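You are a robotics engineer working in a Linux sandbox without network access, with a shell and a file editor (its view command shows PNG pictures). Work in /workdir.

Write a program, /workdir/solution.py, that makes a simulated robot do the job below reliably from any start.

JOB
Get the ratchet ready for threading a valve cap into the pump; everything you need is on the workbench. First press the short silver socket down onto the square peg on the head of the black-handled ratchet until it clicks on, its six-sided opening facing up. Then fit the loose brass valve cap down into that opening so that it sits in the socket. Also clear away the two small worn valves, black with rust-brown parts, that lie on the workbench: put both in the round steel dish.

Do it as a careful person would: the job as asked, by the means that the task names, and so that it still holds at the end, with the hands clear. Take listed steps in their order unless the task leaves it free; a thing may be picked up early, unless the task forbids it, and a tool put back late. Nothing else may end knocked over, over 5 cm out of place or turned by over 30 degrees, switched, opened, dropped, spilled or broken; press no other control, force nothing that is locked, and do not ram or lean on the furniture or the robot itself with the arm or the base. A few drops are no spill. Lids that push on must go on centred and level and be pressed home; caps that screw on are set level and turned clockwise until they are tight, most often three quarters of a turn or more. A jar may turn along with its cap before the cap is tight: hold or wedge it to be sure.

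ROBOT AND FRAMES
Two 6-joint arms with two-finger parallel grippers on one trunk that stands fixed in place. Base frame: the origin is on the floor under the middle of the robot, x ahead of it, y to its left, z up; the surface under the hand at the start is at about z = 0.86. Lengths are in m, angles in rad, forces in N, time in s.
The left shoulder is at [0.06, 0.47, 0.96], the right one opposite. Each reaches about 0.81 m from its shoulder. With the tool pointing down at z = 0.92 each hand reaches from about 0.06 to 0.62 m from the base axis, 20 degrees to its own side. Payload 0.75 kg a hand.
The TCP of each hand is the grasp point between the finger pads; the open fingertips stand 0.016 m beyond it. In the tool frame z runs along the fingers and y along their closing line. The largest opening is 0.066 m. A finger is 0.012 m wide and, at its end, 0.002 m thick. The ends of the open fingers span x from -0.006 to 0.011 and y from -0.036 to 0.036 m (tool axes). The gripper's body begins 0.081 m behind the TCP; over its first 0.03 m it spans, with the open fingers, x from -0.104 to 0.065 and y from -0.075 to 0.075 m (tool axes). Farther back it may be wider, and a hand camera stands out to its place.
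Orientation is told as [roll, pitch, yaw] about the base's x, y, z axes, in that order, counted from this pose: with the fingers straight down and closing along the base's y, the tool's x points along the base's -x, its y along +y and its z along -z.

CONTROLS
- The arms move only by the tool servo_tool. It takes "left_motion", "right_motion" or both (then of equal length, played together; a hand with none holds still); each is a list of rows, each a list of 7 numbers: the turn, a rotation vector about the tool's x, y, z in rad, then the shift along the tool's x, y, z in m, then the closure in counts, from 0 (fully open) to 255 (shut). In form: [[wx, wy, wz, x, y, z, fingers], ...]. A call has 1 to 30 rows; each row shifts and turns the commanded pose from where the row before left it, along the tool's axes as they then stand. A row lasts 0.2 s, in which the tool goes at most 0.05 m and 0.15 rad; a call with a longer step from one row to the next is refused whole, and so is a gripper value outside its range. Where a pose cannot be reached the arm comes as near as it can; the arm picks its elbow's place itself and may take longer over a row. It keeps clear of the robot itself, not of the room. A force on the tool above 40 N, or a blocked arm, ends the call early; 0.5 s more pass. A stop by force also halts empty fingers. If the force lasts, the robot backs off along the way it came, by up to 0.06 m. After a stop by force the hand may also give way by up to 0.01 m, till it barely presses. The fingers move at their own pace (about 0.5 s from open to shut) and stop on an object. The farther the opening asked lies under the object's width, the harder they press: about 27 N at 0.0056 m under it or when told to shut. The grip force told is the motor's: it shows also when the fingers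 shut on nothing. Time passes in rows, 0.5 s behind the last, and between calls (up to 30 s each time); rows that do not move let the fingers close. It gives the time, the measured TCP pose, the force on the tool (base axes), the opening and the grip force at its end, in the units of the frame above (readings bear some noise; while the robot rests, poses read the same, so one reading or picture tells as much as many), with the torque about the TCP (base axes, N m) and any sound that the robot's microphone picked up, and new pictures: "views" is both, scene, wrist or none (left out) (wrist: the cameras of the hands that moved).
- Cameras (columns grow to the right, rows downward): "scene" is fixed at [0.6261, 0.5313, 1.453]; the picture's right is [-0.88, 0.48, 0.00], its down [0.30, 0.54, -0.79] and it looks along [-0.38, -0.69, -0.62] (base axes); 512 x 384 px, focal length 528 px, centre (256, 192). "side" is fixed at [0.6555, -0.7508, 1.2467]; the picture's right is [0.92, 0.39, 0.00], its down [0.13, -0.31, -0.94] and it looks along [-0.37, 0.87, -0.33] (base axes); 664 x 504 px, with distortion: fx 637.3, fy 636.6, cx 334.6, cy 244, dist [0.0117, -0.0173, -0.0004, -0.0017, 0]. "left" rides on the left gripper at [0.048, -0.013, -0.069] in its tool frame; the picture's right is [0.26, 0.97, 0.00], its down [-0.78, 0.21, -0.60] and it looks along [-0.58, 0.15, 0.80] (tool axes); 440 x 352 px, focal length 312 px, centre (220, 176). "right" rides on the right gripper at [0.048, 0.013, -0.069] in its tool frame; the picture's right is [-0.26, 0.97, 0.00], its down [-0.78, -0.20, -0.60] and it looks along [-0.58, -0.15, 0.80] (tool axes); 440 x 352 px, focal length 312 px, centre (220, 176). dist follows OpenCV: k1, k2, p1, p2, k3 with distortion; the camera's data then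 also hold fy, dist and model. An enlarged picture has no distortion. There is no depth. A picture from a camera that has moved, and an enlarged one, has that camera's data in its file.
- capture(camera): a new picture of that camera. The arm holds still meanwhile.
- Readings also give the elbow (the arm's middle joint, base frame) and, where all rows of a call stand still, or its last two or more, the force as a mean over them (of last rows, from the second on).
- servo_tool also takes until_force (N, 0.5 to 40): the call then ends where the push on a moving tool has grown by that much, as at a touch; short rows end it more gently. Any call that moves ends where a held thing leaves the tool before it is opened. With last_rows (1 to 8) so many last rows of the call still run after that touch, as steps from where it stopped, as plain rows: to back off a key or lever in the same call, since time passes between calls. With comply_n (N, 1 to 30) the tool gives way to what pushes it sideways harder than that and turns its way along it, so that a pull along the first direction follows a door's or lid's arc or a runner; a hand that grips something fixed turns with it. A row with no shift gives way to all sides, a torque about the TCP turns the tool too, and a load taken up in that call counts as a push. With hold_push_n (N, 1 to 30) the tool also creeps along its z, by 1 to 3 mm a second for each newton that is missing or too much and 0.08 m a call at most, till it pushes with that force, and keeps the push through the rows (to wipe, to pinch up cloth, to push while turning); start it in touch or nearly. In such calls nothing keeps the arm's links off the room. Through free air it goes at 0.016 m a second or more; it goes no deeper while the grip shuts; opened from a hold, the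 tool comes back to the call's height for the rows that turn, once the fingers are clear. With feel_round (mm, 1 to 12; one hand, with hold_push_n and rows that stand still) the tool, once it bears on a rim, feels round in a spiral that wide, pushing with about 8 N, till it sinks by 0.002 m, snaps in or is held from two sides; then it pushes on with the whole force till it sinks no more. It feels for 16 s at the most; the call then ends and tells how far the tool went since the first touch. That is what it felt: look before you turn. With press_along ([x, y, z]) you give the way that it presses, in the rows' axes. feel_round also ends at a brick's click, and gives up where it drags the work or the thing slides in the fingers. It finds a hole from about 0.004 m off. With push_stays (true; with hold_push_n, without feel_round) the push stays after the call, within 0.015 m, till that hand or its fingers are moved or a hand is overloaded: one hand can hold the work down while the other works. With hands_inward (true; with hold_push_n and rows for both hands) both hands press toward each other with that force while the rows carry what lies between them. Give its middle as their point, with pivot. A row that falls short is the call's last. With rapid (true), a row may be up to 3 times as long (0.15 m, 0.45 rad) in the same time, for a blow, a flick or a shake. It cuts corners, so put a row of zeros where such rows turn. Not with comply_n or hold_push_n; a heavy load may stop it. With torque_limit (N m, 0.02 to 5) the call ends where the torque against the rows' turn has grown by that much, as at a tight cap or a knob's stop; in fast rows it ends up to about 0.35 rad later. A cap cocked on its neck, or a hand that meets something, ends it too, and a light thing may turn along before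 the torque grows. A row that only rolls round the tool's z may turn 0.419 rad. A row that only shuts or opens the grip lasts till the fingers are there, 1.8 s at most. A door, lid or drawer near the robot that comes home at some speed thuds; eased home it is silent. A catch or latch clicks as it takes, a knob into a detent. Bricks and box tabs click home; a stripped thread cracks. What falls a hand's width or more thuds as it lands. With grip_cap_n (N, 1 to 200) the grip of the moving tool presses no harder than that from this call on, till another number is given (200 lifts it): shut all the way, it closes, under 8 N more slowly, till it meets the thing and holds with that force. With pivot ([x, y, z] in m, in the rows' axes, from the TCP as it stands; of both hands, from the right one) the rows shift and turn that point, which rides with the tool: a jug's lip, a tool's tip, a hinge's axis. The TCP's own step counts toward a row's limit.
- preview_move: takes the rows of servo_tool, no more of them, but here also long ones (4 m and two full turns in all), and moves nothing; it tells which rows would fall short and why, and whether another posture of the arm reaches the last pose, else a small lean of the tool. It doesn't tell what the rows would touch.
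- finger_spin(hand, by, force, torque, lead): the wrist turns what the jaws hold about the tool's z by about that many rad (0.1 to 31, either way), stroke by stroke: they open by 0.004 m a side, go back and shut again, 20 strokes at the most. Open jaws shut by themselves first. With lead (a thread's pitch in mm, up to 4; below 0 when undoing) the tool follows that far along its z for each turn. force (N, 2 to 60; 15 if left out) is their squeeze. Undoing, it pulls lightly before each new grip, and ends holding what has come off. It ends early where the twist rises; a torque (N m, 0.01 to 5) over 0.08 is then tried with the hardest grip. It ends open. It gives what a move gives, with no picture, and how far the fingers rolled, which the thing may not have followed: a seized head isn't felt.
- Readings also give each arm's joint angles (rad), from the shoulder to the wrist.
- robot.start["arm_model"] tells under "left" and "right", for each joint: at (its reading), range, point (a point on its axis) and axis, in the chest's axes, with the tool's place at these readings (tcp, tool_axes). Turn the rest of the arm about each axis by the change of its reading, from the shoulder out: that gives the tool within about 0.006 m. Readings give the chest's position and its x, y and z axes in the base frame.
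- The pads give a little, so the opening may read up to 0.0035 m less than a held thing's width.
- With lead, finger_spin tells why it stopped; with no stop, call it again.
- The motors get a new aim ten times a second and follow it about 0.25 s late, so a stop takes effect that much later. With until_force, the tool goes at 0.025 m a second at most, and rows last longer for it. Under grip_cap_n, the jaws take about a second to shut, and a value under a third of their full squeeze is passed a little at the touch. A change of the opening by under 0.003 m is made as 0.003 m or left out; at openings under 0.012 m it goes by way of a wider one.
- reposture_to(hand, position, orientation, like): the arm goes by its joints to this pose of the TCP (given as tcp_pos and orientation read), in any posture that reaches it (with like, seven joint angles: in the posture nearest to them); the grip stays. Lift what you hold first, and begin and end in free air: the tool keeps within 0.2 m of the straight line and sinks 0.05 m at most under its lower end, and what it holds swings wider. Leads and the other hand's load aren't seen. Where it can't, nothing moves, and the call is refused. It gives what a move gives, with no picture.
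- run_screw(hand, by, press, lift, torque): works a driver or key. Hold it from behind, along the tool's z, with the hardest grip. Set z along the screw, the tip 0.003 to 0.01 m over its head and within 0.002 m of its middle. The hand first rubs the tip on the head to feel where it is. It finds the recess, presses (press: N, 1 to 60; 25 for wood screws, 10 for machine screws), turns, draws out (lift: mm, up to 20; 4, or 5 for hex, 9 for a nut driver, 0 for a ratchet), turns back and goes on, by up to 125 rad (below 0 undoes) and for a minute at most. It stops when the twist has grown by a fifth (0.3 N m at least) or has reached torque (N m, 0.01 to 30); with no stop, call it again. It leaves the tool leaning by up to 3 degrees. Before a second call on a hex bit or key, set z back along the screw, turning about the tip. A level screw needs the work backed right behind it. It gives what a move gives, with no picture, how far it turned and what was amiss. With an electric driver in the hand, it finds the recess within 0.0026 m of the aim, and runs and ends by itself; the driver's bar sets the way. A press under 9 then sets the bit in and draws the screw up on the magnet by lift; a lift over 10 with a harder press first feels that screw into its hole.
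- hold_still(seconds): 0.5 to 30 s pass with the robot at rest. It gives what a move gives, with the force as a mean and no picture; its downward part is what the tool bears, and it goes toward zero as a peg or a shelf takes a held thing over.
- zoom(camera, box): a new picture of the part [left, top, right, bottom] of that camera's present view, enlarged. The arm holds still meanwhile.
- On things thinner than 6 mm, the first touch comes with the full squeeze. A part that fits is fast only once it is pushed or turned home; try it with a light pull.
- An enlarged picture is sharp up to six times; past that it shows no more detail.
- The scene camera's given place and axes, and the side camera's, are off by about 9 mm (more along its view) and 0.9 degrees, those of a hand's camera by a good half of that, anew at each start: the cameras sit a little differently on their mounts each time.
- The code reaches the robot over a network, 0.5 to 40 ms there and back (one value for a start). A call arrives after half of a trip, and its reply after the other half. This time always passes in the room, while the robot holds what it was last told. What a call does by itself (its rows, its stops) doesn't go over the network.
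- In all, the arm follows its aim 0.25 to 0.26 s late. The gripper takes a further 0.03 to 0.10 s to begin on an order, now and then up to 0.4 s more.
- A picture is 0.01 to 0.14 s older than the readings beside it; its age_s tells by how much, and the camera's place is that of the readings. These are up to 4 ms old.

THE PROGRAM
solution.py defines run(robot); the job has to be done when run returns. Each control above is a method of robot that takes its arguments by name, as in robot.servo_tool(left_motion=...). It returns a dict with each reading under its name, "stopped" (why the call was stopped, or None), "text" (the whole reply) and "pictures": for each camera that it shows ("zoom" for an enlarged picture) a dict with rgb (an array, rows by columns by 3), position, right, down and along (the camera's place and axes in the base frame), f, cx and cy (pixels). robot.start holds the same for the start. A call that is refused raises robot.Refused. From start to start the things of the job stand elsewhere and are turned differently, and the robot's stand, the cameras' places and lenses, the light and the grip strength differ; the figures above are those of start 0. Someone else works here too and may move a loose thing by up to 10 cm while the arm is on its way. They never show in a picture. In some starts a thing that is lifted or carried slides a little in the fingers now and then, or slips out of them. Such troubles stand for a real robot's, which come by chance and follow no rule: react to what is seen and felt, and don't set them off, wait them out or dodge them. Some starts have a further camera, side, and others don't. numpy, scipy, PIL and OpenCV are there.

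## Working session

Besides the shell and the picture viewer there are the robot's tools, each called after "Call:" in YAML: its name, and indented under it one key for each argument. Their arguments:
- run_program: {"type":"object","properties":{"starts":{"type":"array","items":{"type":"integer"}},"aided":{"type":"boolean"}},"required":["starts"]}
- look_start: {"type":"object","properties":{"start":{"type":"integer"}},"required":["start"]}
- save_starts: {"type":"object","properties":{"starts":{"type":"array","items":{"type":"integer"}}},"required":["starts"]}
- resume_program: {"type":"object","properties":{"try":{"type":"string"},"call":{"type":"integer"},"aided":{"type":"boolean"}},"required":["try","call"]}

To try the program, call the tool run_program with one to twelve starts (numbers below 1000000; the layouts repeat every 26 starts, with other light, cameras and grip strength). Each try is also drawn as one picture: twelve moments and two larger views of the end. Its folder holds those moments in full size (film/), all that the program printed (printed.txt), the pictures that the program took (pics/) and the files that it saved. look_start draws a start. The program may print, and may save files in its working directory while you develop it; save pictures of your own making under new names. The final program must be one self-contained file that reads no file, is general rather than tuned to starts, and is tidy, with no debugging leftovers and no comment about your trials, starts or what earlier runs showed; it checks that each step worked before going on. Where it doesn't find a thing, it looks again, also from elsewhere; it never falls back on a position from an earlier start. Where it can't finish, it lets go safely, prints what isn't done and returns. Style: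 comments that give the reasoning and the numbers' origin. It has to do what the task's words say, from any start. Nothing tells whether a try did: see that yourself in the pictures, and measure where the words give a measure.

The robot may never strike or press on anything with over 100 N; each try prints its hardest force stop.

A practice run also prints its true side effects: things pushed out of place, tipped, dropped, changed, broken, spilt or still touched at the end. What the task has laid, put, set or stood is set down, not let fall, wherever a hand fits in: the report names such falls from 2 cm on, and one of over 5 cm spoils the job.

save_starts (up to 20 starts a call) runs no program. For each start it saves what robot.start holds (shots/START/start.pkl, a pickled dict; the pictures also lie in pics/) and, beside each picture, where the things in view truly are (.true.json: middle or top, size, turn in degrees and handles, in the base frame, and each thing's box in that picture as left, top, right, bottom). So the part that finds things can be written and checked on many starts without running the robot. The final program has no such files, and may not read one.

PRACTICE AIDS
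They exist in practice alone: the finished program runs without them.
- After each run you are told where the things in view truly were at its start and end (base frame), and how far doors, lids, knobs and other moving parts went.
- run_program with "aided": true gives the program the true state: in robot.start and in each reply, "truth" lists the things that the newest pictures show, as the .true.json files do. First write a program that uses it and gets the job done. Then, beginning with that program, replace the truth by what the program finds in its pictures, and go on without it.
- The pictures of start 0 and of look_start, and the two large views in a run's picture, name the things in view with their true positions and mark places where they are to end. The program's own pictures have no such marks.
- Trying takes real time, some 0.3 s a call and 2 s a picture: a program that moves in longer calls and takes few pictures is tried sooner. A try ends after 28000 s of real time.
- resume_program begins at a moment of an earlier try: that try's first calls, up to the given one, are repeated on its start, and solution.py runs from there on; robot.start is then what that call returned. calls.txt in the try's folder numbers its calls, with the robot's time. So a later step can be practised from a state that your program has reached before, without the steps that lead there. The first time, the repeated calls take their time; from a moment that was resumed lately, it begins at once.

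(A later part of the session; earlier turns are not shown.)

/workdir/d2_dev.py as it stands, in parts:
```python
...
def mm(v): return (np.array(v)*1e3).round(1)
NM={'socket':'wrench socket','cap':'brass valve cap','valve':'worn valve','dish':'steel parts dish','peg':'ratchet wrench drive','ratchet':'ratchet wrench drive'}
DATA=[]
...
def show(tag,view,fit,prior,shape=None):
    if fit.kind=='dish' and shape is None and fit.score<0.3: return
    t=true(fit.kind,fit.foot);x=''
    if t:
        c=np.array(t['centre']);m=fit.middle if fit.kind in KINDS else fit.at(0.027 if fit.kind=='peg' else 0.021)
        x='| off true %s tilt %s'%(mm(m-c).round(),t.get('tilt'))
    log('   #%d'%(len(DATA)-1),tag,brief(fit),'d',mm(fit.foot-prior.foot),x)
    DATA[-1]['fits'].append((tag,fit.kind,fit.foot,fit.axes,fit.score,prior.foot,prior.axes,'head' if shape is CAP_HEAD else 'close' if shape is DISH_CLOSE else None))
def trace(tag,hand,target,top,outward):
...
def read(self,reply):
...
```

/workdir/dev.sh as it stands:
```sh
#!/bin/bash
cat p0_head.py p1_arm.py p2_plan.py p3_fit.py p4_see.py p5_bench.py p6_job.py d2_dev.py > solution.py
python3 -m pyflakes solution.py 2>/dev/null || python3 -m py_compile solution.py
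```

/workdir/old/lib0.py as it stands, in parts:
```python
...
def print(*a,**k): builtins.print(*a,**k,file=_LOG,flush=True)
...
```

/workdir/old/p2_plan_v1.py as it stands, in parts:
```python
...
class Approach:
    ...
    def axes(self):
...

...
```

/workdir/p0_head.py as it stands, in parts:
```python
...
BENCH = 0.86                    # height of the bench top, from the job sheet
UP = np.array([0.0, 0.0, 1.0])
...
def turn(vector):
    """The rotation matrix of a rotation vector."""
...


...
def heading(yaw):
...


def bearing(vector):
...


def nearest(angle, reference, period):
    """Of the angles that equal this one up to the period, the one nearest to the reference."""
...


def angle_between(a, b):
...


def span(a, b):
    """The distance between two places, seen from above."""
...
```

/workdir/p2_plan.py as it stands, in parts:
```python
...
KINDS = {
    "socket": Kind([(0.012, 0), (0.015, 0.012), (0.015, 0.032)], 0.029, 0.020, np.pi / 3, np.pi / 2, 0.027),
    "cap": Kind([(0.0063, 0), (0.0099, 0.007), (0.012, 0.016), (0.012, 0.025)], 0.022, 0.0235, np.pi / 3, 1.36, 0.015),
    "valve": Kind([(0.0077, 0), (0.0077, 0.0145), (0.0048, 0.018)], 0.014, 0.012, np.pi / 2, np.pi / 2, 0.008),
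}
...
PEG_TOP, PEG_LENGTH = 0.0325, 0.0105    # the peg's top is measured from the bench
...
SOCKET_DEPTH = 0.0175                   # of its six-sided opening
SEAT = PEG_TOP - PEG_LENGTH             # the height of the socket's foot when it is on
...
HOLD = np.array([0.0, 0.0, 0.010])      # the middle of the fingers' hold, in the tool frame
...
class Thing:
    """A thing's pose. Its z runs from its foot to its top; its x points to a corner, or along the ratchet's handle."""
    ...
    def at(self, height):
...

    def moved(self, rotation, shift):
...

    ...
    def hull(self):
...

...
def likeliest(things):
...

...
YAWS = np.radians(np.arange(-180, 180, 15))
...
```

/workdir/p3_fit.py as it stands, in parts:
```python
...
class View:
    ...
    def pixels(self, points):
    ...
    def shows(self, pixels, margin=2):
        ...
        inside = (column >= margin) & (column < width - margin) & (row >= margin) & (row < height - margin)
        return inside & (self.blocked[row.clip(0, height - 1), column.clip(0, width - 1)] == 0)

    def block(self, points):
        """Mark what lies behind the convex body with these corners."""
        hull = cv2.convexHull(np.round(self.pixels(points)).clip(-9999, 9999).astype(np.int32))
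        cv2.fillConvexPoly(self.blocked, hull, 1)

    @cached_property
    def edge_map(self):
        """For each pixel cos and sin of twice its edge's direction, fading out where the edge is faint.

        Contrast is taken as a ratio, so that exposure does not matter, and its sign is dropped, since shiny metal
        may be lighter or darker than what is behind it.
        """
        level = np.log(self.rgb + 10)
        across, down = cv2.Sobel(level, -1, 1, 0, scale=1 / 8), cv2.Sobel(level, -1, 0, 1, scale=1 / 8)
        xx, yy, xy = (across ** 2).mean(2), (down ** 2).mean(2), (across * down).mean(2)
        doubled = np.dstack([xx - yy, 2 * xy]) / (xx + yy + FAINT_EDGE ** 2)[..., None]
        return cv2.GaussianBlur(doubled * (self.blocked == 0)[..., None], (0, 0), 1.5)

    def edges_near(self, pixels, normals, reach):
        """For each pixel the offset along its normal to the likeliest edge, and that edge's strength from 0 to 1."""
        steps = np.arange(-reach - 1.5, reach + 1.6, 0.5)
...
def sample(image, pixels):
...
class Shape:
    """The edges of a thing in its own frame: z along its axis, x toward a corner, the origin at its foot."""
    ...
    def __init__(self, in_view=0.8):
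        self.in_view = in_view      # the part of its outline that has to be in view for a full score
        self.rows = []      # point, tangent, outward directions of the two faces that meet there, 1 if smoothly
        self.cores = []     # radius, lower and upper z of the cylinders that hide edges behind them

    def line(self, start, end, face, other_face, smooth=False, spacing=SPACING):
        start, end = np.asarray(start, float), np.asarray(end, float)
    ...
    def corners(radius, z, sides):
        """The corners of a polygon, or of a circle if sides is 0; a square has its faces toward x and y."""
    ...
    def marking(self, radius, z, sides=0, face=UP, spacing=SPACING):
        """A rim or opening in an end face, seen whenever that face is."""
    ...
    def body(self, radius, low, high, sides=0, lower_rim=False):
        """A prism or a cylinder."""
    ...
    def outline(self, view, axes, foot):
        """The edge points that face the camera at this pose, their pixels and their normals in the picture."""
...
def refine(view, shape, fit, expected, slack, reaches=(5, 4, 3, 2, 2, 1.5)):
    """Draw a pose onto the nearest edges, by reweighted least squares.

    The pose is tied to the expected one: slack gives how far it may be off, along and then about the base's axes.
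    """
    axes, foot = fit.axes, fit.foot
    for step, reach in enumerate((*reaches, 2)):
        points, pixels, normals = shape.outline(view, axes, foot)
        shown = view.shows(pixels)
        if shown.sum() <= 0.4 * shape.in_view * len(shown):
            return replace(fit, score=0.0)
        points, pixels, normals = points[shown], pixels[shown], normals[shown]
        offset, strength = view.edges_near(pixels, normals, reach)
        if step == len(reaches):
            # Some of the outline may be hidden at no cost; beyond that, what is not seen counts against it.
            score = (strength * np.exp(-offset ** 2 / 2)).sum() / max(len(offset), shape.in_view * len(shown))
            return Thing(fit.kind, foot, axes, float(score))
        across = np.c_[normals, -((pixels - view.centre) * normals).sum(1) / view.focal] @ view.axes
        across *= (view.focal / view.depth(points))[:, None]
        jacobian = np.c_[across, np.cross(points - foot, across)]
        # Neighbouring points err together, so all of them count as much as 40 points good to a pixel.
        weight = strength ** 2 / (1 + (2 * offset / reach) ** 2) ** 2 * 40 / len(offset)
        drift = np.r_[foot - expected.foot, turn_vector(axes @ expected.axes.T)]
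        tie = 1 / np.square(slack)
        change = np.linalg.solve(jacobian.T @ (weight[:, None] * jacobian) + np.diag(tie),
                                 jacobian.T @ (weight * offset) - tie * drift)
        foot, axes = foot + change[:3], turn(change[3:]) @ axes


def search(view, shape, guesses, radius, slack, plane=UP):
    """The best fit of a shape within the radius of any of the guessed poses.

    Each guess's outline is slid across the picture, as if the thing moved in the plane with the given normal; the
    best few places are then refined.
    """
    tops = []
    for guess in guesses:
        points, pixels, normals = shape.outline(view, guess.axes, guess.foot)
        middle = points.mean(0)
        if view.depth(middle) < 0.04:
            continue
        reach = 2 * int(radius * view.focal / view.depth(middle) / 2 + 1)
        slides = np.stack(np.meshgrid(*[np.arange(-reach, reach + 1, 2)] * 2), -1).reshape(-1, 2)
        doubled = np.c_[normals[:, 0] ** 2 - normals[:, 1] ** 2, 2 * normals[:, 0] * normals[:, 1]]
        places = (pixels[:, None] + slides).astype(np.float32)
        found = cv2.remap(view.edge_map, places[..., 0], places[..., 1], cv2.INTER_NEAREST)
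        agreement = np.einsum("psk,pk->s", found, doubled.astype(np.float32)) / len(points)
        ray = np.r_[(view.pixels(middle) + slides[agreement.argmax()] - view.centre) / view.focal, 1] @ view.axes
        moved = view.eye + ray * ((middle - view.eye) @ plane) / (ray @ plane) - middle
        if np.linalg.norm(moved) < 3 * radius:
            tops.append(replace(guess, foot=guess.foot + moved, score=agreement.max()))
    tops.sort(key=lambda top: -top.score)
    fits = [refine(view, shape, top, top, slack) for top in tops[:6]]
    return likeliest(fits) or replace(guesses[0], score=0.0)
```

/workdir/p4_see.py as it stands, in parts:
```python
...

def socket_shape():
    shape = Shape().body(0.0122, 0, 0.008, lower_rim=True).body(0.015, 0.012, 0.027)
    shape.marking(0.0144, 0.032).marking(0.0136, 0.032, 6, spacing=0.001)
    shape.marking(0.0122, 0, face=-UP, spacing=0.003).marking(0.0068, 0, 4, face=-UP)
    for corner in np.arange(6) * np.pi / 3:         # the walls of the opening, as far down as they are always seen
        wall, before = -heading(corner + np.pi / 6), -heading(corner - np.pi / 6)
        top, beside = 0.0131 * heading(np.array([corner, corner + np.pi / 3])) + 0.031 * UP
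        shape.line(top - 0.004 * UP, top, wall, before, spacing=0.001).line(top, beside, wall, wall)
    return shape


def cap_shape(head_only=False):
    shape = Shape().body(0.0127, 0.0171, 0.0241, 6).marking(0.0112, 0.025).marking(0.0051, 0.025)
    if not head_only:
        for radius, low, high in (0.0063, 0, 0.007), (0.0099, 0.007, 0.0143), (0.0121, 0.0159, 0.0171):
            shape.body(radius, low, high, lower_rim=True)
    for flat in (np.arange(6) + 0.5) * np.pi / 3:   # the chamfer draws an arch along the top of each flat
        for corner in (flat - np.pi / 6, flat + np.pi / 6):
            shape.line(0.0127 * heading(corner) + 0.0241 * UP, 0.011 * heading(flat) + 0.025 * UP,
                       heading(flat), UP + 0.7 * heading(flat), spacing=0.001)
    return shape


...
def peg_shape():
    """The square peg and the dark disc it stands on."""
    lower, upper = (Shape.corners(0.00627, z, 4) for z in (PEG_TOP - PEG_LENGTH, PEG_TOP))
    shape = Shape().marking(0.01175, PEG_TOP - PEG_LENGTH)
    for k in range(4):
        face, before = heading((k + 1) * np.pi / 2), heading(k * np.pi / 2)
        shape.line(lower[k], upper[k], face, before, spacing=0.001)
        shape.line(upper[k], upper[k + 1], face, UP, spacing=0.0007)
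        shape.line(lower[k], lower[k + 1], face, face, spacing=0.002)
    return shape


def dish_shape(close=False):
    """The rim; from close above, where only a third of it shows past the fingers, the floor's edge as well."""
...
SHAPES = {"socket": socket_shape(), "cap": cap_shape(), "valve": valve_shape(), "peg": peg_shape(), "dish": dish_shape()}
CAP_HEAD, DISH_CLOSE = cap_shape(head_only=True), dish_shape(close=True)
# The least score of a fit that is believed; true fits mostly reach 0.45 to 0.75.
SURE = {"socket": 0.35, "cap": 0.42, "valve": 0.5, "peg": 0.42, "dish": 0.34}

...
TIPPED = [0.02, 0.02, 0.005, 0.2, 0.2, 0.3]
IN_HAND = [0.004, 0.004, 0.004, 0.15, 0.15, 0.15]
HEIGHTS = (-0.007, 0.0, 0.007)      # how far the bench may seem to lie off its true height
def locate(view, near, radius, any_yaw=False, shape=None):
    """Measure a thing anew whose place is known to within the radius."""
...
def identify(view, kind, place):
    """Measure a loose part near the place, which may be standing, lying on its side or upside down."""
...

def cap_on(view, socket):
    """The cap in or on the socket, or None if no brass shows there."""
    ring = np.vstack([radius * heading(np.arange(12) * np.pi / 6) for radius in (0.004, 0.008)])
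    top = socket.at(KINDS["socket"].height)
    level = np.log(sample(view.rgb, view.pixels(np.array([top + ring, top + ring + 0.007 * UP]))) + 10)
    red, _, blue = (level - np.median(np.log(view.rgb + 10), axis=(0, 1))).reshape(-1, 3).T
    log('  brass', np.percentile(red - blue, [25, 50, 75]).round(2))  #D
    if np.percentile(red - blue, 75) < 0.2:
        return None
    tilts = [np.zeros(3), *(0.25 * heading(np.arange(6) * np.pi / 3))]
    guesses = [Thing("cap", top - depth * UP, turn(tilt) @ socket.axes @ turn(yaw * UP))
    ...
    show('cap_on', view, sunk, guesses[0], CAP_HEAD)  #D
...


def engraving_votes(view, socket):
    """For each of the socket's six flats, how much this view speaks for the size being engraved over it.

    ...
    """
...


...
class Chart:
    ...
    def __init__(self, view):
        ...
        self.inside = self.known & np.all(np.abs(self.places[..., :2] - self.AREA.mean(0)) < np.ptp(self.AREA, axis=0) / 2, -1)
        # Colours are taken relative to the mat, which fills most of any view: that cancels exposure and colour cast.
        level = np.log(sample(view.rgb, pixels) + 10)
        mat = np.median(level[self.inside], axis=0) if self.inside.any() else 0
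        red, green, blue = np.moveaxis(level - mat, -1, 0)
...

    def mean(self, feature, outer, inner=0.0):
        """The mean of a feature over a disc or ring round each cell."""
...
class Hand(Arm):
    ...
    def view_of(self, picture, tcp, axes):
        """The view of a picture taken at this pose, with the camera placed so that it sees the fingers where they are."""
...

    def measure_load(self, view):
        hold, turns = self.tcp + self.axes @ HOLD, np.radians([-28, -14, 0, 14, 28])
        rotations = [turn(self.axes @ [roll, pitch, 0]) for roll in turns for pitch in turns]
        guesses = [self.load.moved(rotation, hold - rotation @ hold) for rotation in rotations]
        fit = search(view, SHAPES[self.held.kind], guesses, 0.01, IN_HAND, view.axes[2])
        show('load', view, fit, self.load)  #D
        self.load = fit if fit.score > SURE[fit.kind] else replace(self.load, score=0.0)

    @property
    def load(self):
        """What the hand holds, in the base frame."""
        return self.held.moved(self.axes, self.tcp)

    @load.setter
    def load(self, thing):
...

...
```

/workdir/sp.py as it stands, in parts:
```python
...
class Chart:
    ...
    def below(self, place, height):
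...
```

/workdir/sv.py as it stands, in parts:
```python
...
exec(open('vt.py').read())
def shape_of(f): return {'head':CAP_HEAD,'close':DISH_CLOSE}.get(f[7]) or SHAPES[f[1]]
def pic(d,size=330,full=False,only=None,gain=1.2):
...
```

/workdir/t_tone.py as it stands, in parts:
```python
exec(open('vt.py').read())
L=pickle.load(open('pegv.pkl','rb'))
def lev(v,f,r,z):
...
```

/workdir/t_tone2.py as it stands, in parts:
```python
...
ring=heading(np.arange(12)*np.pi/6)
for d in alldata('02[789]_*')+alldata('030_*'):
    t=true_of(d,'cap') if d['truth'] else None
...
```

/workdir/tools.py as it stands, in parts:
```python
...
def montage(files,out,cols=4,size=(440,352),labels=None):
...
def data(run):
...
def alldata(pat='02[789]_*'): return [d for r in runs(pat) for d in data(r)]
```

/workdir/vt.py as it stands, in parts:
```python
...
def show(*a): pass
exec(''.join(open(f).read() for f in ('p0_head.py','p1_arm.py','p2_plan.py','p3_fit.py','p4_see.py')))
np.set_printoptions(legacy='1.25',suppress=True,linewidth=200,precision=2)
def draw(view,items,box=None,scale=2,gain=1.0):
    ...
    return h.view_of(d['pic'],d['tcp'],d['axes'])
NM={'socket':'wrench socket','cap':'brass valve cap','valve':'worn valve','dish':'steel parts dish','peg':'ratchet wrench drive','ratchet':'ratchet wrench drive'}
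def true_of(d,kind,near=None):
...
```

View /workdir/m.png

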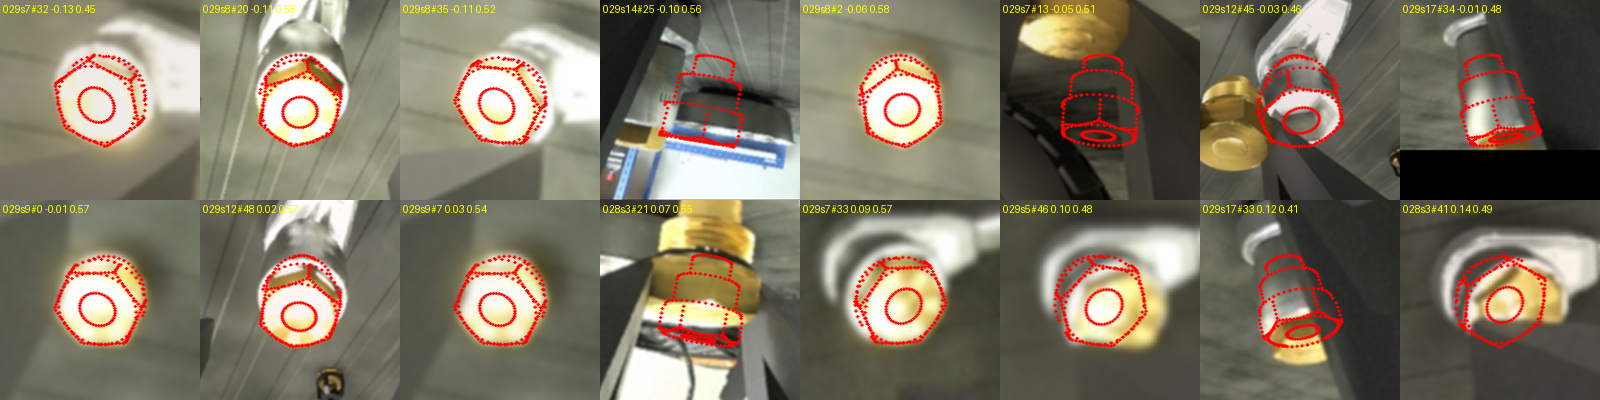

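```bash
cd /workdir && mkdir -p old/v030 && cp p?_*.py d2_dev.py old/v030/ && python3 - <<'E'
import re
def sub(f,a,b,n=1):
    s=open(f).read();assert s.count(a)>=1,(f,a);open(f,'w').write(s.replace(a,b) if n==0 else s.replace(a,b,n))
# ---- p3
sub('p3_fit.py','''    @cached_property
    def edge_map(self):''','''    @cached_property
    def tone_map(self):
        """Log colours relative to the mat, which fills most of any view: that cancels exposure and colour cast."""
        level = np.log(self.rgb + 10)
        return level - np.median(level[::4, ::4], axis=(0, 1))

    @cached_property
    def edge_map(self):''')
sub('p3_fit.py','''        level = np.log(self.rgb + 10)
        across, down = cv2.Sobel(level, -1, 1, 0, scale=1 / 8), cv2.Sobel(level, -1, 0, 1, scale=1 / 8)
''','''        across, down = (cv2.Sobel(self.tone_map, -1, *order, scale=1 / 8) for order in ((1, 0), (0, 1)))
''')
sub('p3_fit.py','''hide edges behind them
''','''hide edges behind them
        self.tones = []     # points, and the mix of red, green and blue and its percentile that is read there
''')
sub('p3_fit.py','''    @cached_property
    def table(self):''','''    def tone(self, radius, z, mix, percentile=50):
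        """Have the colour read on a ring; on the real thing the readings of all its rings add up to 1 or more."""
        self.tones.append((self.corners(radius, z, 24)[1:], np.array(mix, np.float32), percentile))
        return self

    def likeness(self, view, axes, foot, slides=np.zeros((1, 2))):
        """For each slide across the picture, how well the colours are the thing's own, from 0 to 1."""
        readings = [np.percentile(sample(view.tone_map, view.pixels(ring @ axes.T + foot)[:, None] + slides) @ mix,
                                  percentile, axis=0) for ring, mix, percentile in self.tones]
        return (2 * sum(readings) - 1).clip(0, 1) if readings else np.ones(len(slides))

    @cached_property
    def table(self):''')
sub('p3_fit.py','return Thing(fit.kind, foot, axes, float(score))','return Thing(fit.kind, foot, axes, float(score * shape.likeness(view, axes, foot)[0]))')
sub('p3_fit.py','reach = 2 * int(radius * view.focal / view.depth(middle) / 2 + 1)','reach = 2 * min(80, int(radius * view.focal / view.depth(middle) / 2 + 1))')
sub('p3_fit.py','''/ len(points)
        ray =''','''/ len(points)
        agreement *= shape.likeness(view, guess.axes, guess.foot, slides)
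        ray =''')
# ---- p4
sub('p4_see.py','''def socket_shape():
    shape = Shape().body(0.0122, 0, 0.008, lower_rim=True).body(0.015, 0.012, 0.027)
    shape.marking(0.0144, 0.032).marking(0.0136, 0.032, 6, spacing=0.001)
''','''def socket_shape(outside_only=False):
    shape = Shape().body(0.0122, 0, 0.008, lower_rim=True).body(0.015, 0.012, 0.027).marking(0.0144, 0.032)
    if outside_only:
        shape.in_view = 0.6         # the cap hides the far half of the rim
        return shape
    shape.marking(0.0136, 0.032, 6, spacing=0.001)
''')
sub('p4_see.py','''    if not head_only:
''','''    if head_only:
        # The socket's opening has much the same outline, but is not yellow. The top may glare white; the flats don't.
        shape.tone(0.0105, 0.02, (4, 0, -4), 75)
    else:
''')
sub('p4_see.py','''    shape = Shape().marking(0.01175, PEG_TOP - PEG_LENGTH)
''','''    shape = Shape().marking(0.01175, SEAT)
    # A valve has much the same outline, but no chrome round it: that is 0.7 or more lighter than the disc.
    shape.tone(0.0135, SEAT, (0, 0, 1.5)).tone(0.009, SEAT, (0, 0, -1.5))
''')
sub('p4_see.py','for z in (PEG_TOP - PEG_LENGTH, PEG_TOP))','for z in (SEAT, PEG_TOP))')
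sub('p4_see.py','CAP_HEAD, DISH_CLOSE = cap_shape(head_only=True), dish_shape(close=True)','CAP_HEAD, SOCKET_OUTSIDE, DISH_CLOSE = cap_shape(head_only=True), socket_shape(outside_only=True), dish_shape(close=True)')
sub('p4_see.py','"peg": 0.42','"peg": 0.48')
s=open('p4_see.py').read();a=s.index('def cap_on(');b=s.index('def engraving_votes')
s=s[:a]+'''def read_head(view, foot):
    """What is on the ratchet's head: the bare peg, the socket and the cap in that, each None where it is not seen."""
    peg = locate(view, Thing("peg", foot), 0.045, any_yaw=True)
    if peg.score > SURE["peg"]:
        return peg, None, None
    # The cap may be straight and down in the socket, or cocked and higher up.
    rim = foot + (SEAT + KINDS["socket"].height) * UP
    rests = [(np.zeros(3), SOCKET_DEPTH + lift) for lift in HEIGHTS]
    rests += [(tilt * heading(yaw), depth) for tilt, depth in ((0.25, 0.014), (0.5, 0.008)) for yaw in YAWS[::4]]
    guesses = [Thing("cap", rim - depth * UP, turn(tilt) @ turn(yaw * UP)) for tilt, depth in rests for yaw in YAWS[:4]]
    cap = search(view, CAP_HEAD, guesses, 0.03, TIPPED)
    show('cap_on', view, cap, guesses[0], CAP_HEAD)  #D
    if cap.score > SURE["cap"]:
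        # The socket is sought straight under the cap, so that the depth between them does not hang on their distance.
        view.block(cap.hull())
        under = Thing("socket", cap.foot - (KINDS["socket"].height - SOCKET_DEPTH) * UP)
        socket = search(view, SOCKET_OUTSIDE, [replace(under, foot=under.foot + lift * UP) for lift in HEIGHTS], 0.01,
                        [0.002, 0.002, 0.01, 0.03, 0.03, 0.01], (view.eye - cap.foot) * [1, 1, 0])
        show('under', view, socket, under, SOCKET_OUTSIDE)  #D
    else:
        cap, socket = None, locate(view, Thing("socket", foot + SEAT * UP), 0.045, any_yaw=True)
    return (None, socket, cap) if socket.score > SURE["socket"] else (None, None, None)


def sits(cap, socket):
    """Whether the cap is down in the socket and straight; caught on the rim by its shoulder it is only 7 mm deep."""
    depth = (socket.at(KINDS["socket"].height) - cap.foot) @ socket.axis
    log('  cap depth', mm(depth), 'tilt', round(np.degrees(angle_between(cap.axis, socket.axis))))  #D
    return depth > 0.011 and angle_between(cap.axis, socket.axis) < 0.25


'''+s[b:]
open('p4_see.py','w').write(s)
sub('p4_see.py','''        # Colours are taken relative to the mat, which fills most of any view: that cancels exposure and colour cast.
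        level = np.log(sample(view.rgb, pixels) + 10)
''','''        level = sample(view.tone_map, pixels)       # taken once more relative to the mat, now without the surroundings
''')
s=open('p4_see.py').read();a=s.index('    def measure_load(');b=s.index('    @property\n    def load')
s=s[:a]+'''    def measure_load(self, view):
        """Fit the load near its last pose, and failing that wherever it may have swivelled between the pads."""
        hold, slight = self.tcp + self.axes @ HOLD, np.radians([-28, -14, 0, 14, 28])
        for rolls, pitches in (slight, slight), (slight[1:4], np.radians(np.arange(-105, 106, 15))):
            rotations = [turn(self.axes @ [roll, pitch, 0]) for roll in rolls for pitch in pitches]
            guesses = [self.load.moved(rotation, hold - rotation @ hold) for rotation in rotations]
            fit = search(view, SHAPES[self.held.kind], guesses, 0.01, IN_HAND, view.axes[2])
            show('load', view, fit, self.load)  #D
            if fit.score > SURE[fit.kind]:
                self.load = fit
                return
        self.held.score = 0.0

'''+s[b:]
open('p4_see.py','w').write(s)
sub('d2_dev.py',"'head' if shape is CAP_HEAD else","'head' if shape is CAP_HEAD else 'out' if shape is SOCKET_OUTSIDE else")
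sub('sv.py',"{'head':CAP_HEAD,","{'head':CAP_HEAD,'out':SOCKET_OUTSIDE,")
E
cat > t_head.py <<'E'
exec(open('vt.py').read())
import time
ims=[];lab=[];rng=np.random.default_rng(1)
def log(*a): pass
res={}
for d in alldata('02[789]_*')+alldata('030_*'):
    if not d['truth'] or d['held'] if 'held' in d else d['tag'].startswith(('held','look')): continue
    t=true_of(d,'peg') or true_of(d,'socket')
    if not t: continue
    s,c=true_of(d,'socket'),true_of(d,'cap')
    if t is s or t['name']=='wrench socket':
        if t['centre'][2]<0.89: continue
    foot=np.r_[t['centre'][:2],BENCH];v=view_of(d)
    sight=v.eye-foot-0.04*UP;dist=np.linalg.norm(sight)
    if not(0.1<dist<0.27) or not all(v.shows(v.pixels(foot+z*UP+0.012*heading(a)),5) for z in (0.02,0.06) for a in (0,1.57,3.14,4.7)): continue
    stage=0 if not(s and span(s['centre'],foot)<0.005) else 2 if c and span(c['centre'],foot)<0.006 else 1
    t0=time.time();peg,so,cap=read_head(v,foot+np.r_[rng.normal(0,0.007,2),0])
    got=0 if peg else 2 if cap else 1 if so else -1
    x=''
    if cap: x='depth %.1f (true %.1f) tilt %.0f (%s)'%((so.at(.032)-cap.foot)[2]*1e3,(s['centre'][2]+.016-c['centre'][2]+.0125)*1e3 if c and s else 0,np.degrees(angle_between(cap.axis,so.axis)),c and c['tilt'])
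    res[stage,got]=res.get((stage,got),0)+1
    if stage!=got or cap: print(d['id'],d['tag'],stage,got,'dist %.2f elev %.0f'%(dist,np.degrees(np.arcsin(sight[2]/dist))),['%.2f'%f.score for f in (peg,so,cap) if f],x,'%.1fs'%(time.time()-t0))
print(res)
E
python3 t_head.py
```

```text
028s4#41 hover_valve 2 2 dist 0.25 elev 17 ['0.41', '0.57'] depth 32.3 (true 15.5) tilt 37 (13) 0.6s
029s10#22 over_socket 2 1 dist 0.13 elev 59 ['0.54']  2.6s
029s10#24 cap_done 2 2 dist 0.15 elev 59 ['0.65', '0.66'] depth 16.1 (true 16.5) tilt 6 (6) 1.4s
029s10#37 hover_valve 2 2 dist 0.17 elev 27 ['0.68', '0.58'] depth 16.0 (true 16.5) tilt 19 (6) 1.0s
029s12#46 over_socket 2 1 dist 0.12 elev 59 ['0.41']  3.2s
029s12#47 cap_in 2 1 dist 0.10 elev 55 ['0.35']  4.0s
029s12#48 cap_done 2 2 dist 0.14 elev 61 ['0.69', '0.63'] depth 14.9 (true 16.5) tilt 5 (5) 1.7s
029s13#25 hover_valve 1 2 dist 0.16 elev 29 ['0.57', '0.45'] depth 5.5 (true 56.5) tilt 29 (78) 1.0s
029s14#21 over_socket 2 1 dist 0.12 elev 58 ['0.47']  3.3s
029s17#18 over_socket 2 2 dist 0.14 elev 56 ['0.41', '0.50'] depth -8.2 (true -3.5) tilt 2 (5) 1.7s
029s17#20 cap_done 2 2 dist 0.16 elev 55 ['0.68', '0.63'] depth 16.4 (true 16.5) tilt 3 (2) 1.3s
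029s17#21 hover_valve 2 -1 dist 0.17 elev 28 []  1.0s
029s7#16 cap_in 2 -1 dist 0.11 elev 40 []  2.4s
029s7#17 cap_done 2 2 dist 0.15 elev 45 ['0.68', '0.62'] depth 15.6 (true 16.5) tilt 5 (6) 1.4s
029s8#20 cap_done 2 2 dist 0.15 elev 63 ['0.77', '0.60'] depth 15.7 (true 16.5) tilt 6 (6) 1.5s
029s8#27 hover_valve 2 -1 dist 0.13 elev 35 []  1.5s
030s2#13  1 -1 dist 0.18 elev 42 []  1.0s
030s2#21  2 2 dist 0.19 elev 41 ['0.61', '0.61'] depth 15.0 (true 16.5) tilt 4 (5) 0.9s
030s2#22  2 2 dist 0.15 elev 52 ['0.67', '0.62'] depth 14.5 (true 16.5) tilt 5 (5) 1.5s
030s2#23  2 2 dist 0.10 elev 46 ['0.49', '0.60'] depth 13.9 (true 16.5) tilt 4 (5) 3.2s
030s2#30  2 2 dist 0.21 elev 39 ['0.44', '0.52'] depth 15.9 (true 16.5) tilt 19 (5) 0.7s
030s2#49  2 2 dist 0.20 elev 40 ['0.56', '0.63'] depth 17.5 (true 16.5) tilt 9 (5) 0.8s
{(1, 1): 16, (2, 2): 13, (2, 1): 4, (1, 2): 1, (2, -1): 3, (0, 0): 11, (1, -1): 1}
```

```bash
cd /workdir && cat > t_head2.py <<'E'
exec(open('vt.py').read())
FITS=[]
def show(tag,view,fit,prior,shape=None): FITS.append((tag,fit,shape or SHAPES[fit.kind]))
def log(*a): pass
ims=[];lab=[]
for r,i in (('030_start2',13),('030_start2',30),('029_start10',37),('029_start17',21),('029_start8',27),('029_start13',25),('030_start2',49),('030_start2',21)):
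    d=data(r)[i];t=true_of(d,'peg') or true_of(d,'socket');foot=np.r_[t['centre'][:2],BENCH];v=view_of(d);FITS.clear()
    read_head(v,foot);c=v.pixels(foot+0.04*UP);b=np.r_[c-80,c+80];im=draw(v,[],b,2.4,1.2)
    for k,(tag,f,sh) in enumerate(FITS[1:]):
        v.blocked[:]=0
        for q in sh.outline(v,f.axes,f.foot)[1]: cv2.circle(im,tuple(np.round((q-b[:2])*2.4*8).astype(int).tolist()),7,[(255,0,0),(0,255,255)][k%2],-1,cv2.LINE_AA,3)
    ims.append(im);lab.append(d['id']+' '.join(' %s %.2f'%(t,f.score) for t,f,s in FITS))
montage(ims,'m.png',4,(384,384),lab)
E
python3 t_head2.py
```

```text
(no output)
```

View /workdir/m.png

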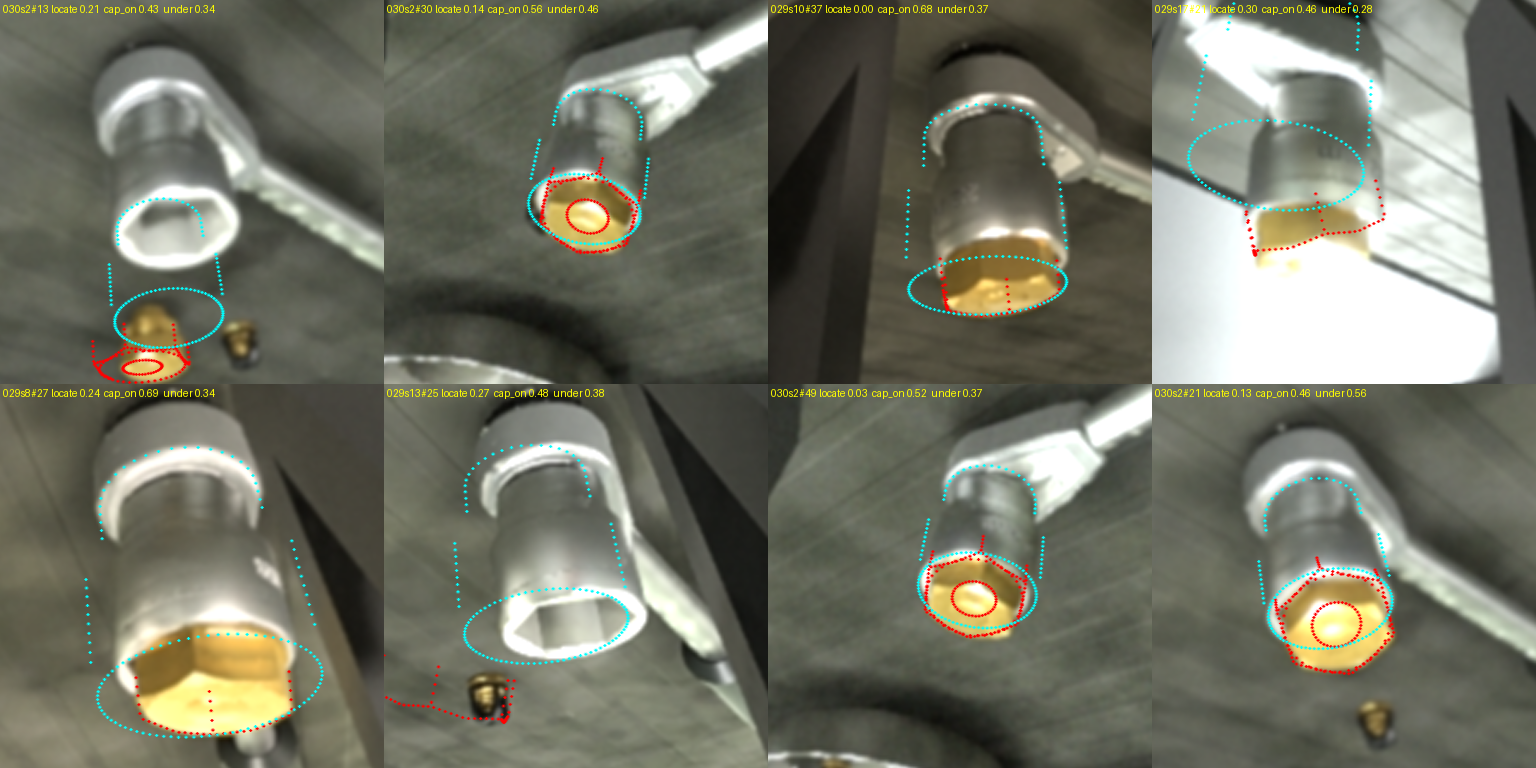

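```bash
cd /workdir && cat > t_rim.py <<'E'
exec(open('vt.py').read())
L=pickle.load(open('pegv.pkl','rb'))
R=np.arange(11,19.1,.5)/1e3;Z=np.arange(2,23,1)/1e3
acc=np.zeros((len(Z),len(R)));n=0
for d,b,foot,axes,sc,c in L:
    if sc<0.6: continue
    v=view_of(d);v.blocked=b
    w=[t for t in d['truth'] if t['name']=='ratchet wrench']
    if not w: continue
    hy=bearing(np.array(w[0]['centre'])-c);cam=bearing(v.eye-foot)
    a=np.radians(np.arange(0,360,6));a=a[(np.abs(nearest(a-hy,0,2*np.pi))>1.4)&(np.abs(nearest(a-cam,0,2*np.pi))<1.7)]
    if len(a)<10: continue
    n+=1
    for i,z in enumerate(Z):
        for j,r in enumerate(R):
            P=foot+z*axes[:,2]+r*heading(a);px=v.pixels(P);al=v.pixels(P+1e-4*heading(a+np.pi/2))-px;nn=al[:,::-1]*[1,-1]/np.linalg.norm(al,axis=1)[:,None]
            o,s=v.edges_near(px,nn,2);acc[i,j]+=(s*np.exp(-o**2/2)*v.shows(px)).mean()
print(n);print('   ',' '.join('%4.1f'%(r*1e3) for r in R))
for z,row in zip(Z[::-1],acc[::-1]/n): print('%3.0f'%(z*1e3),' '.join('%4.0f'%(x*100) for x in row))
E
python3 t_rim.py
```

```text
39
    11.0 11.5 12.0 12.5 13.0 13.5 14.0 14.5 15.0 15.5 16.0 16.5 17.0 17.5 18.0 18.5 19.0
 22   37   63   67   47   32   31   34   33   36   35   35   35   34   30   23   18   14
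 21   52   63   48   35   36   30   29   30   30   41   51   41   28   18   14   12   13
 20   45   48   42   34   29   27   29   26   39   61   46   25   15   12   12   13   13
 19   41   40   36   29   26   28   35   41   46   42   29   16   12   12   13   13   13
 18   36   33   29   27   34   39   40   37   31   24   22   16   13   14   14   13   13
 17   29   29   33   37   38   35   31   26   19   17   20   19   15   14   13   14   13
 16   31   37   36   33   29   25   21   18   15   15   20   21   15   14   14   14   13
 15   35   32   29   24   21   18   16   15   13   14   21   22   16   14   15   15   15
 14   28   24   21   18   15   14   14   13   12   13   21   23   18   16   16   16   16
 13   20   18   15   14   13   12   11   11   11   13   20   24   20   18   18   19   20
 12   15   14   12   12   11   11   10   10   10   12   21   26   24   21   22   23   25
 11   12   11   11   10   10   10    9    9    9   11   22   32   29   28   29   27   22
 10   10   10   10   10    9    9    9    8    8   13   30   42   38   33   25   20   20
  9    9    9    9    9    8    9    8    7    9   23   48   49   34   23   19   22   23
  8    9    9    9    8    8    8    6    9   24   47   50   37   25   23   23   22   20
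  7    8    8    8    7    7    7   14   29   43   43   36   29   27   24   22   19   17
  6    8    7    7    7   10   20   32   38   37   33   33   31   24   20   18   17   16
  5    7    7    9   16   25   32   34   33   34   33   29   26   21   18   18   17   16
  4    9   14   20   27   30   30   34   36   31   26   23   21   20   19   18   16   15
  3   19   23   26   27   29   35   35   29   24   21   21   22   21   19   17   15   14
  2   24   24   26   31   35   32   27   21   20   21   23   22   20   17   15   14   13
```

```bash
cd /workdir && python3 - <<'E'
def sub(f,a,b,n=1):
    s=open(f).read();assert s.count(a)>=1,(f,a);open(f,'w').write(s.replace(a,b) if n==0 else s.replace(a,b,n))
sub('p4_see.py','''def socket_shape(outside_only=False):
    shape = Shape().body(0.0122, 0, 0.008, lower_rim=True).body(0.015, 0.012, 0.027).marking(0.0144, 0.032)
    if outside_only:
        shape.in_view = 0.6         # the cap hides the far half of the rim
        return shape
''','''def socket_shape(mounted=False):
    """The socket; or, so that it may or may not have the cap in it, its outside with the ratchet's head below."""
    shape = Shape().body(0.0122, 0, 0.008, lower_rim=True).body(0.015, 0.012, 0.027).marking(0.0144, 0.032)
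    if mounted:
        return shape.marking(0.0155, -0.002).body(0.0164, -0.0135, -0.004, lower_rim=True)
''')
sub('p4_see.py','''        shape.tone(0.0105, 0.02, (4, 0, -4), 75)
    else:
        for radius, low, high in (0.0063, 0, 0.007), (0.0099, 0.007, 0.0143), (0.0121, 0.0159, 0.0171):
            shape.body(radius, low, high, lower_rim=True)
''','''        shape.tone(0.0105, 0.02, (4, 0, -4), 75)
    else:
        shape.body(0.0063, 0, 0.007, lower_rim=True).body(0.0099, 0.007, 0.0143, lower_rim=True)
    shape.body(0.0121, 0.0159, 0.0171, lower_rim=True)
''')
sub('p4_see.py','CAP_HEAD, SOCKET_OUTSIDE, DISH_CLOSE = cap_shape(head_only=True), socket_shape(outside_only=True),','CAP_HEAD, MOUNTED, DISH_CLOSE = cap_shape(head_only=True), socket_shape(mounted=True),')
s=open('p4_see.py').read();a=s.index('    # The cap may be straight');b=s.index('def sits(')
s=s[:a]+'''    socket = locate(view, Thing("socket", foot + SEAT * UP), 0.045, shape=MOUNTED)
    if socket.score < SURE["socket"]:
        return None, None, None
    rim = socket.at(KINDS["socket"].height)
    if not CAP_HEAD.likeness(view, socket.axes, rim - SOCKET_DEPTH * socket.axis)[0]:
        return None, locate(view, socket, 0.004, any_yaw=True), None

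    def cap_at(depth, tilt):
        guesses = [Thing("cap", rim - depth * socket.axis, turn(tilt * heading(way)) @ socket.axes @ turn(yaw * UP))
                   for way in YAWS[::4] for yaw in YAWS[:4]]
        return search(view, CAP_HEAD, guesses, 0.004 + 0.01 * tilt, [0.002, 0.002, 0.002, 0.07, 0.07, 0.3])

    cap = cap_at(SOCKET_DEPTH - 0.001, 0.05)
    show('cap_on', view, cap, socket, CAP_HEAD)  #D
    if cap.score < SURE["cap"]:     # it may be cocked, caught on the rim or lying across it
        cap = likeliest([cap, cap_at(0.012, 0.3), cap_at(0.007, 0.15), cap_at(0.007, 0.5), identify(view, "cap", rim)])
        show('cap_on', view, cap, socket, CAP_HEAD)  #D
    return None, socket, cap


'''+s[b:]
open('p4_see.py','w').write(s)
sub('d2_dev.py','SOCKET_OUTSIDE','MOUNTED');sub('sv.py','SOCKET_OUTSIDE','MOUNTED')
sub('t_head.py',"if stage!=got or cap:","if stage!=got or cap or so:")
E
python3 t_head.py; python3 t_head2.py
```

```text
028s3#16 after_try 1 -1 dist 0.10 elev 46 []  1.0s
028s3#17 seated 1 1 dist 0.14 elev 56 ['0.48']  0.5s
028s4#41 hover_valve 2 2 dist 0.25 elev 17 ['0.60', '0.52'] depth 16.5 (true 15.5) tilt 2 (13) 0.3s
029s10#17 seated 1 1 dist 0.13 elev 58 ['0.66']  0.6s
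029s10#22 over_socket 2 2 dist 0.13 elev 59 ['0.38', '0.47'] depth -10.2 (true -5.5) tilt 2 (1) 1.5s
029s10#24 cap_done 2 2 dist 0.15 elev 59 ['0.39', '0.57'] depth 17.9 (true 16.5) tilt 3 (6) 0.5s
029s10#37 hover_valve 2 2 dist 0.17 elev 27 ['0.58', '0.66'] depth 16.4 (true 16.5) tilt 4 (6) 0.4s
029s11#10 seated 1 1 dist 0.13 elev 58 ['0.59']  0.6s
029s12#41 seated 1 1 dist 0.12 elev 49 ['0.61']  0.6s
029s12#46 over_socket 2 2 dist 0.12 elev 59 ['0.38', '0.61'] depth -7.0 (true -2.5) tilt 1 (4) 1.7s
029s12#47 cap_in 2 -1 dist 0.10 elev 55 []  0.8s
029s12#48 cap_done 2 -1 dist 0.14 elev 61 []  0.5s
029s13#9 after_try 1 -1 dist 0.10 elev 49 []  0.9s
029s13#16 seated 1 1 dist 0.13 elev 55 ['0.70']  0.5s
029s13#25 hover_valve 1 1 dist 0.16 elev 29 ['0.62']  0.4s
029s14#9 after_try 1 1 dist 0.10 elev 50 ['0.39']  0.7s
029s14#16 seated 1 1 dist 0.13 elev 55 ['0.40']  0.6s
029s14#21 over_socket 2 2 dist 0.12 elev 58 ['0.43', '0.59'] depth -4.6 (true -3.5) tilt 2 (1) 1.8s
029s17#13 seated 1 1 dist 0.15 elev 59 ['0.55']  0.5s
029s17#18 over_socket 2 2 dist 0.14 elev 56 ['0.51', '0.43'] depth 4.0 (true -3.5) tilt 1 (5) 1.4s
029s17#20 cap_done 2 2 dist 0.16 elev 55 ['0.41', '0.54'] depth 16.4 (true 16.5) tilt 2 (2) 0.4s
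029s17#21 hover_valve 2 2 dist 0.17 elev 28 ['0.38', '0.36'] depth 16.5 (true 16.5) tilt 4 (2) 0.9s
029s18#18 seated 1 1 dist 0.13 elev 54 ['0.50']  0.6s
029s5#16 after_try 1 1 dist 0.10 elev 46 ['0.47']  0.8s
029s5#23 seated 1 1 dist 0.14 elev 52 ['0.56']  0.6s
029s7#9 after_try 1 1 dist 0.10 elev 47 ['0.66']  0.8s
029s7#10 seated 1 1 dist 0.14 elev 56 ['0.57']  0.5s
029s7#16 cap_in 2 2 dist 0.11 elev 40 ['0.37', '0.50'] depth 15.8 (true 12.5) tilt 3 (1) 0.8s
029s7#17 cap_done 2 2 dist 0.15 elev 45 ['0.49', '0.62'] depth 16.5 (true 16.5) tilt 4 (6) 0.5s
029s8#13 seated 1 1 dist 0.13 elev 57 ['0.58']  0.6s
029s8#20 cap_done 2 2 dist 0.15 elev 63 ['0.52', '0.58'] depth 16.6 (true 16.5) tilt 5 (6) 0.5s
029s8#27 hover_valve 2 2 dist 0.13 elev 35 ['0.60', '0.55'] depth 16.8 (true 16.5) tilt 6 (6) 0.5s
030s2#13  1 1 dist 0.18 elev 42 ['0.53']  0.3s
030s2#21  2 2 dist 0.19 elev 41 ['0.57', '0.58'] depth 16.6 (true 16.5) tilt 4 (5) 0.3s
030s2#22  2 2 dist 0.15 elev 52 ['0.56', '0.61'] depth 15.7 (true 16.5) tilt 5 (5) 0.5s
030s2#23  2 2 dist 0.10 elev 46 ['0.51', '0.58'] depth 16.6 (true 16.5) tilt 4 (5) 0.9s
030s2#30  2 2 dist 0.21 elev 39 ['0.50', '0.62'] depth 17.2 (true 16.5) tilt 5 (5) 0.3s
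030s2#49  2 2 dist 0.20 elev 40 ['0.43', '0.61'] depth 17.4 (true 16.5) tilt 6 (5) 0.3s
{(1, -1): 2, (1, 1): 16, (2, 2): 18, (2, -1): 2, (0, 0): 11}
```

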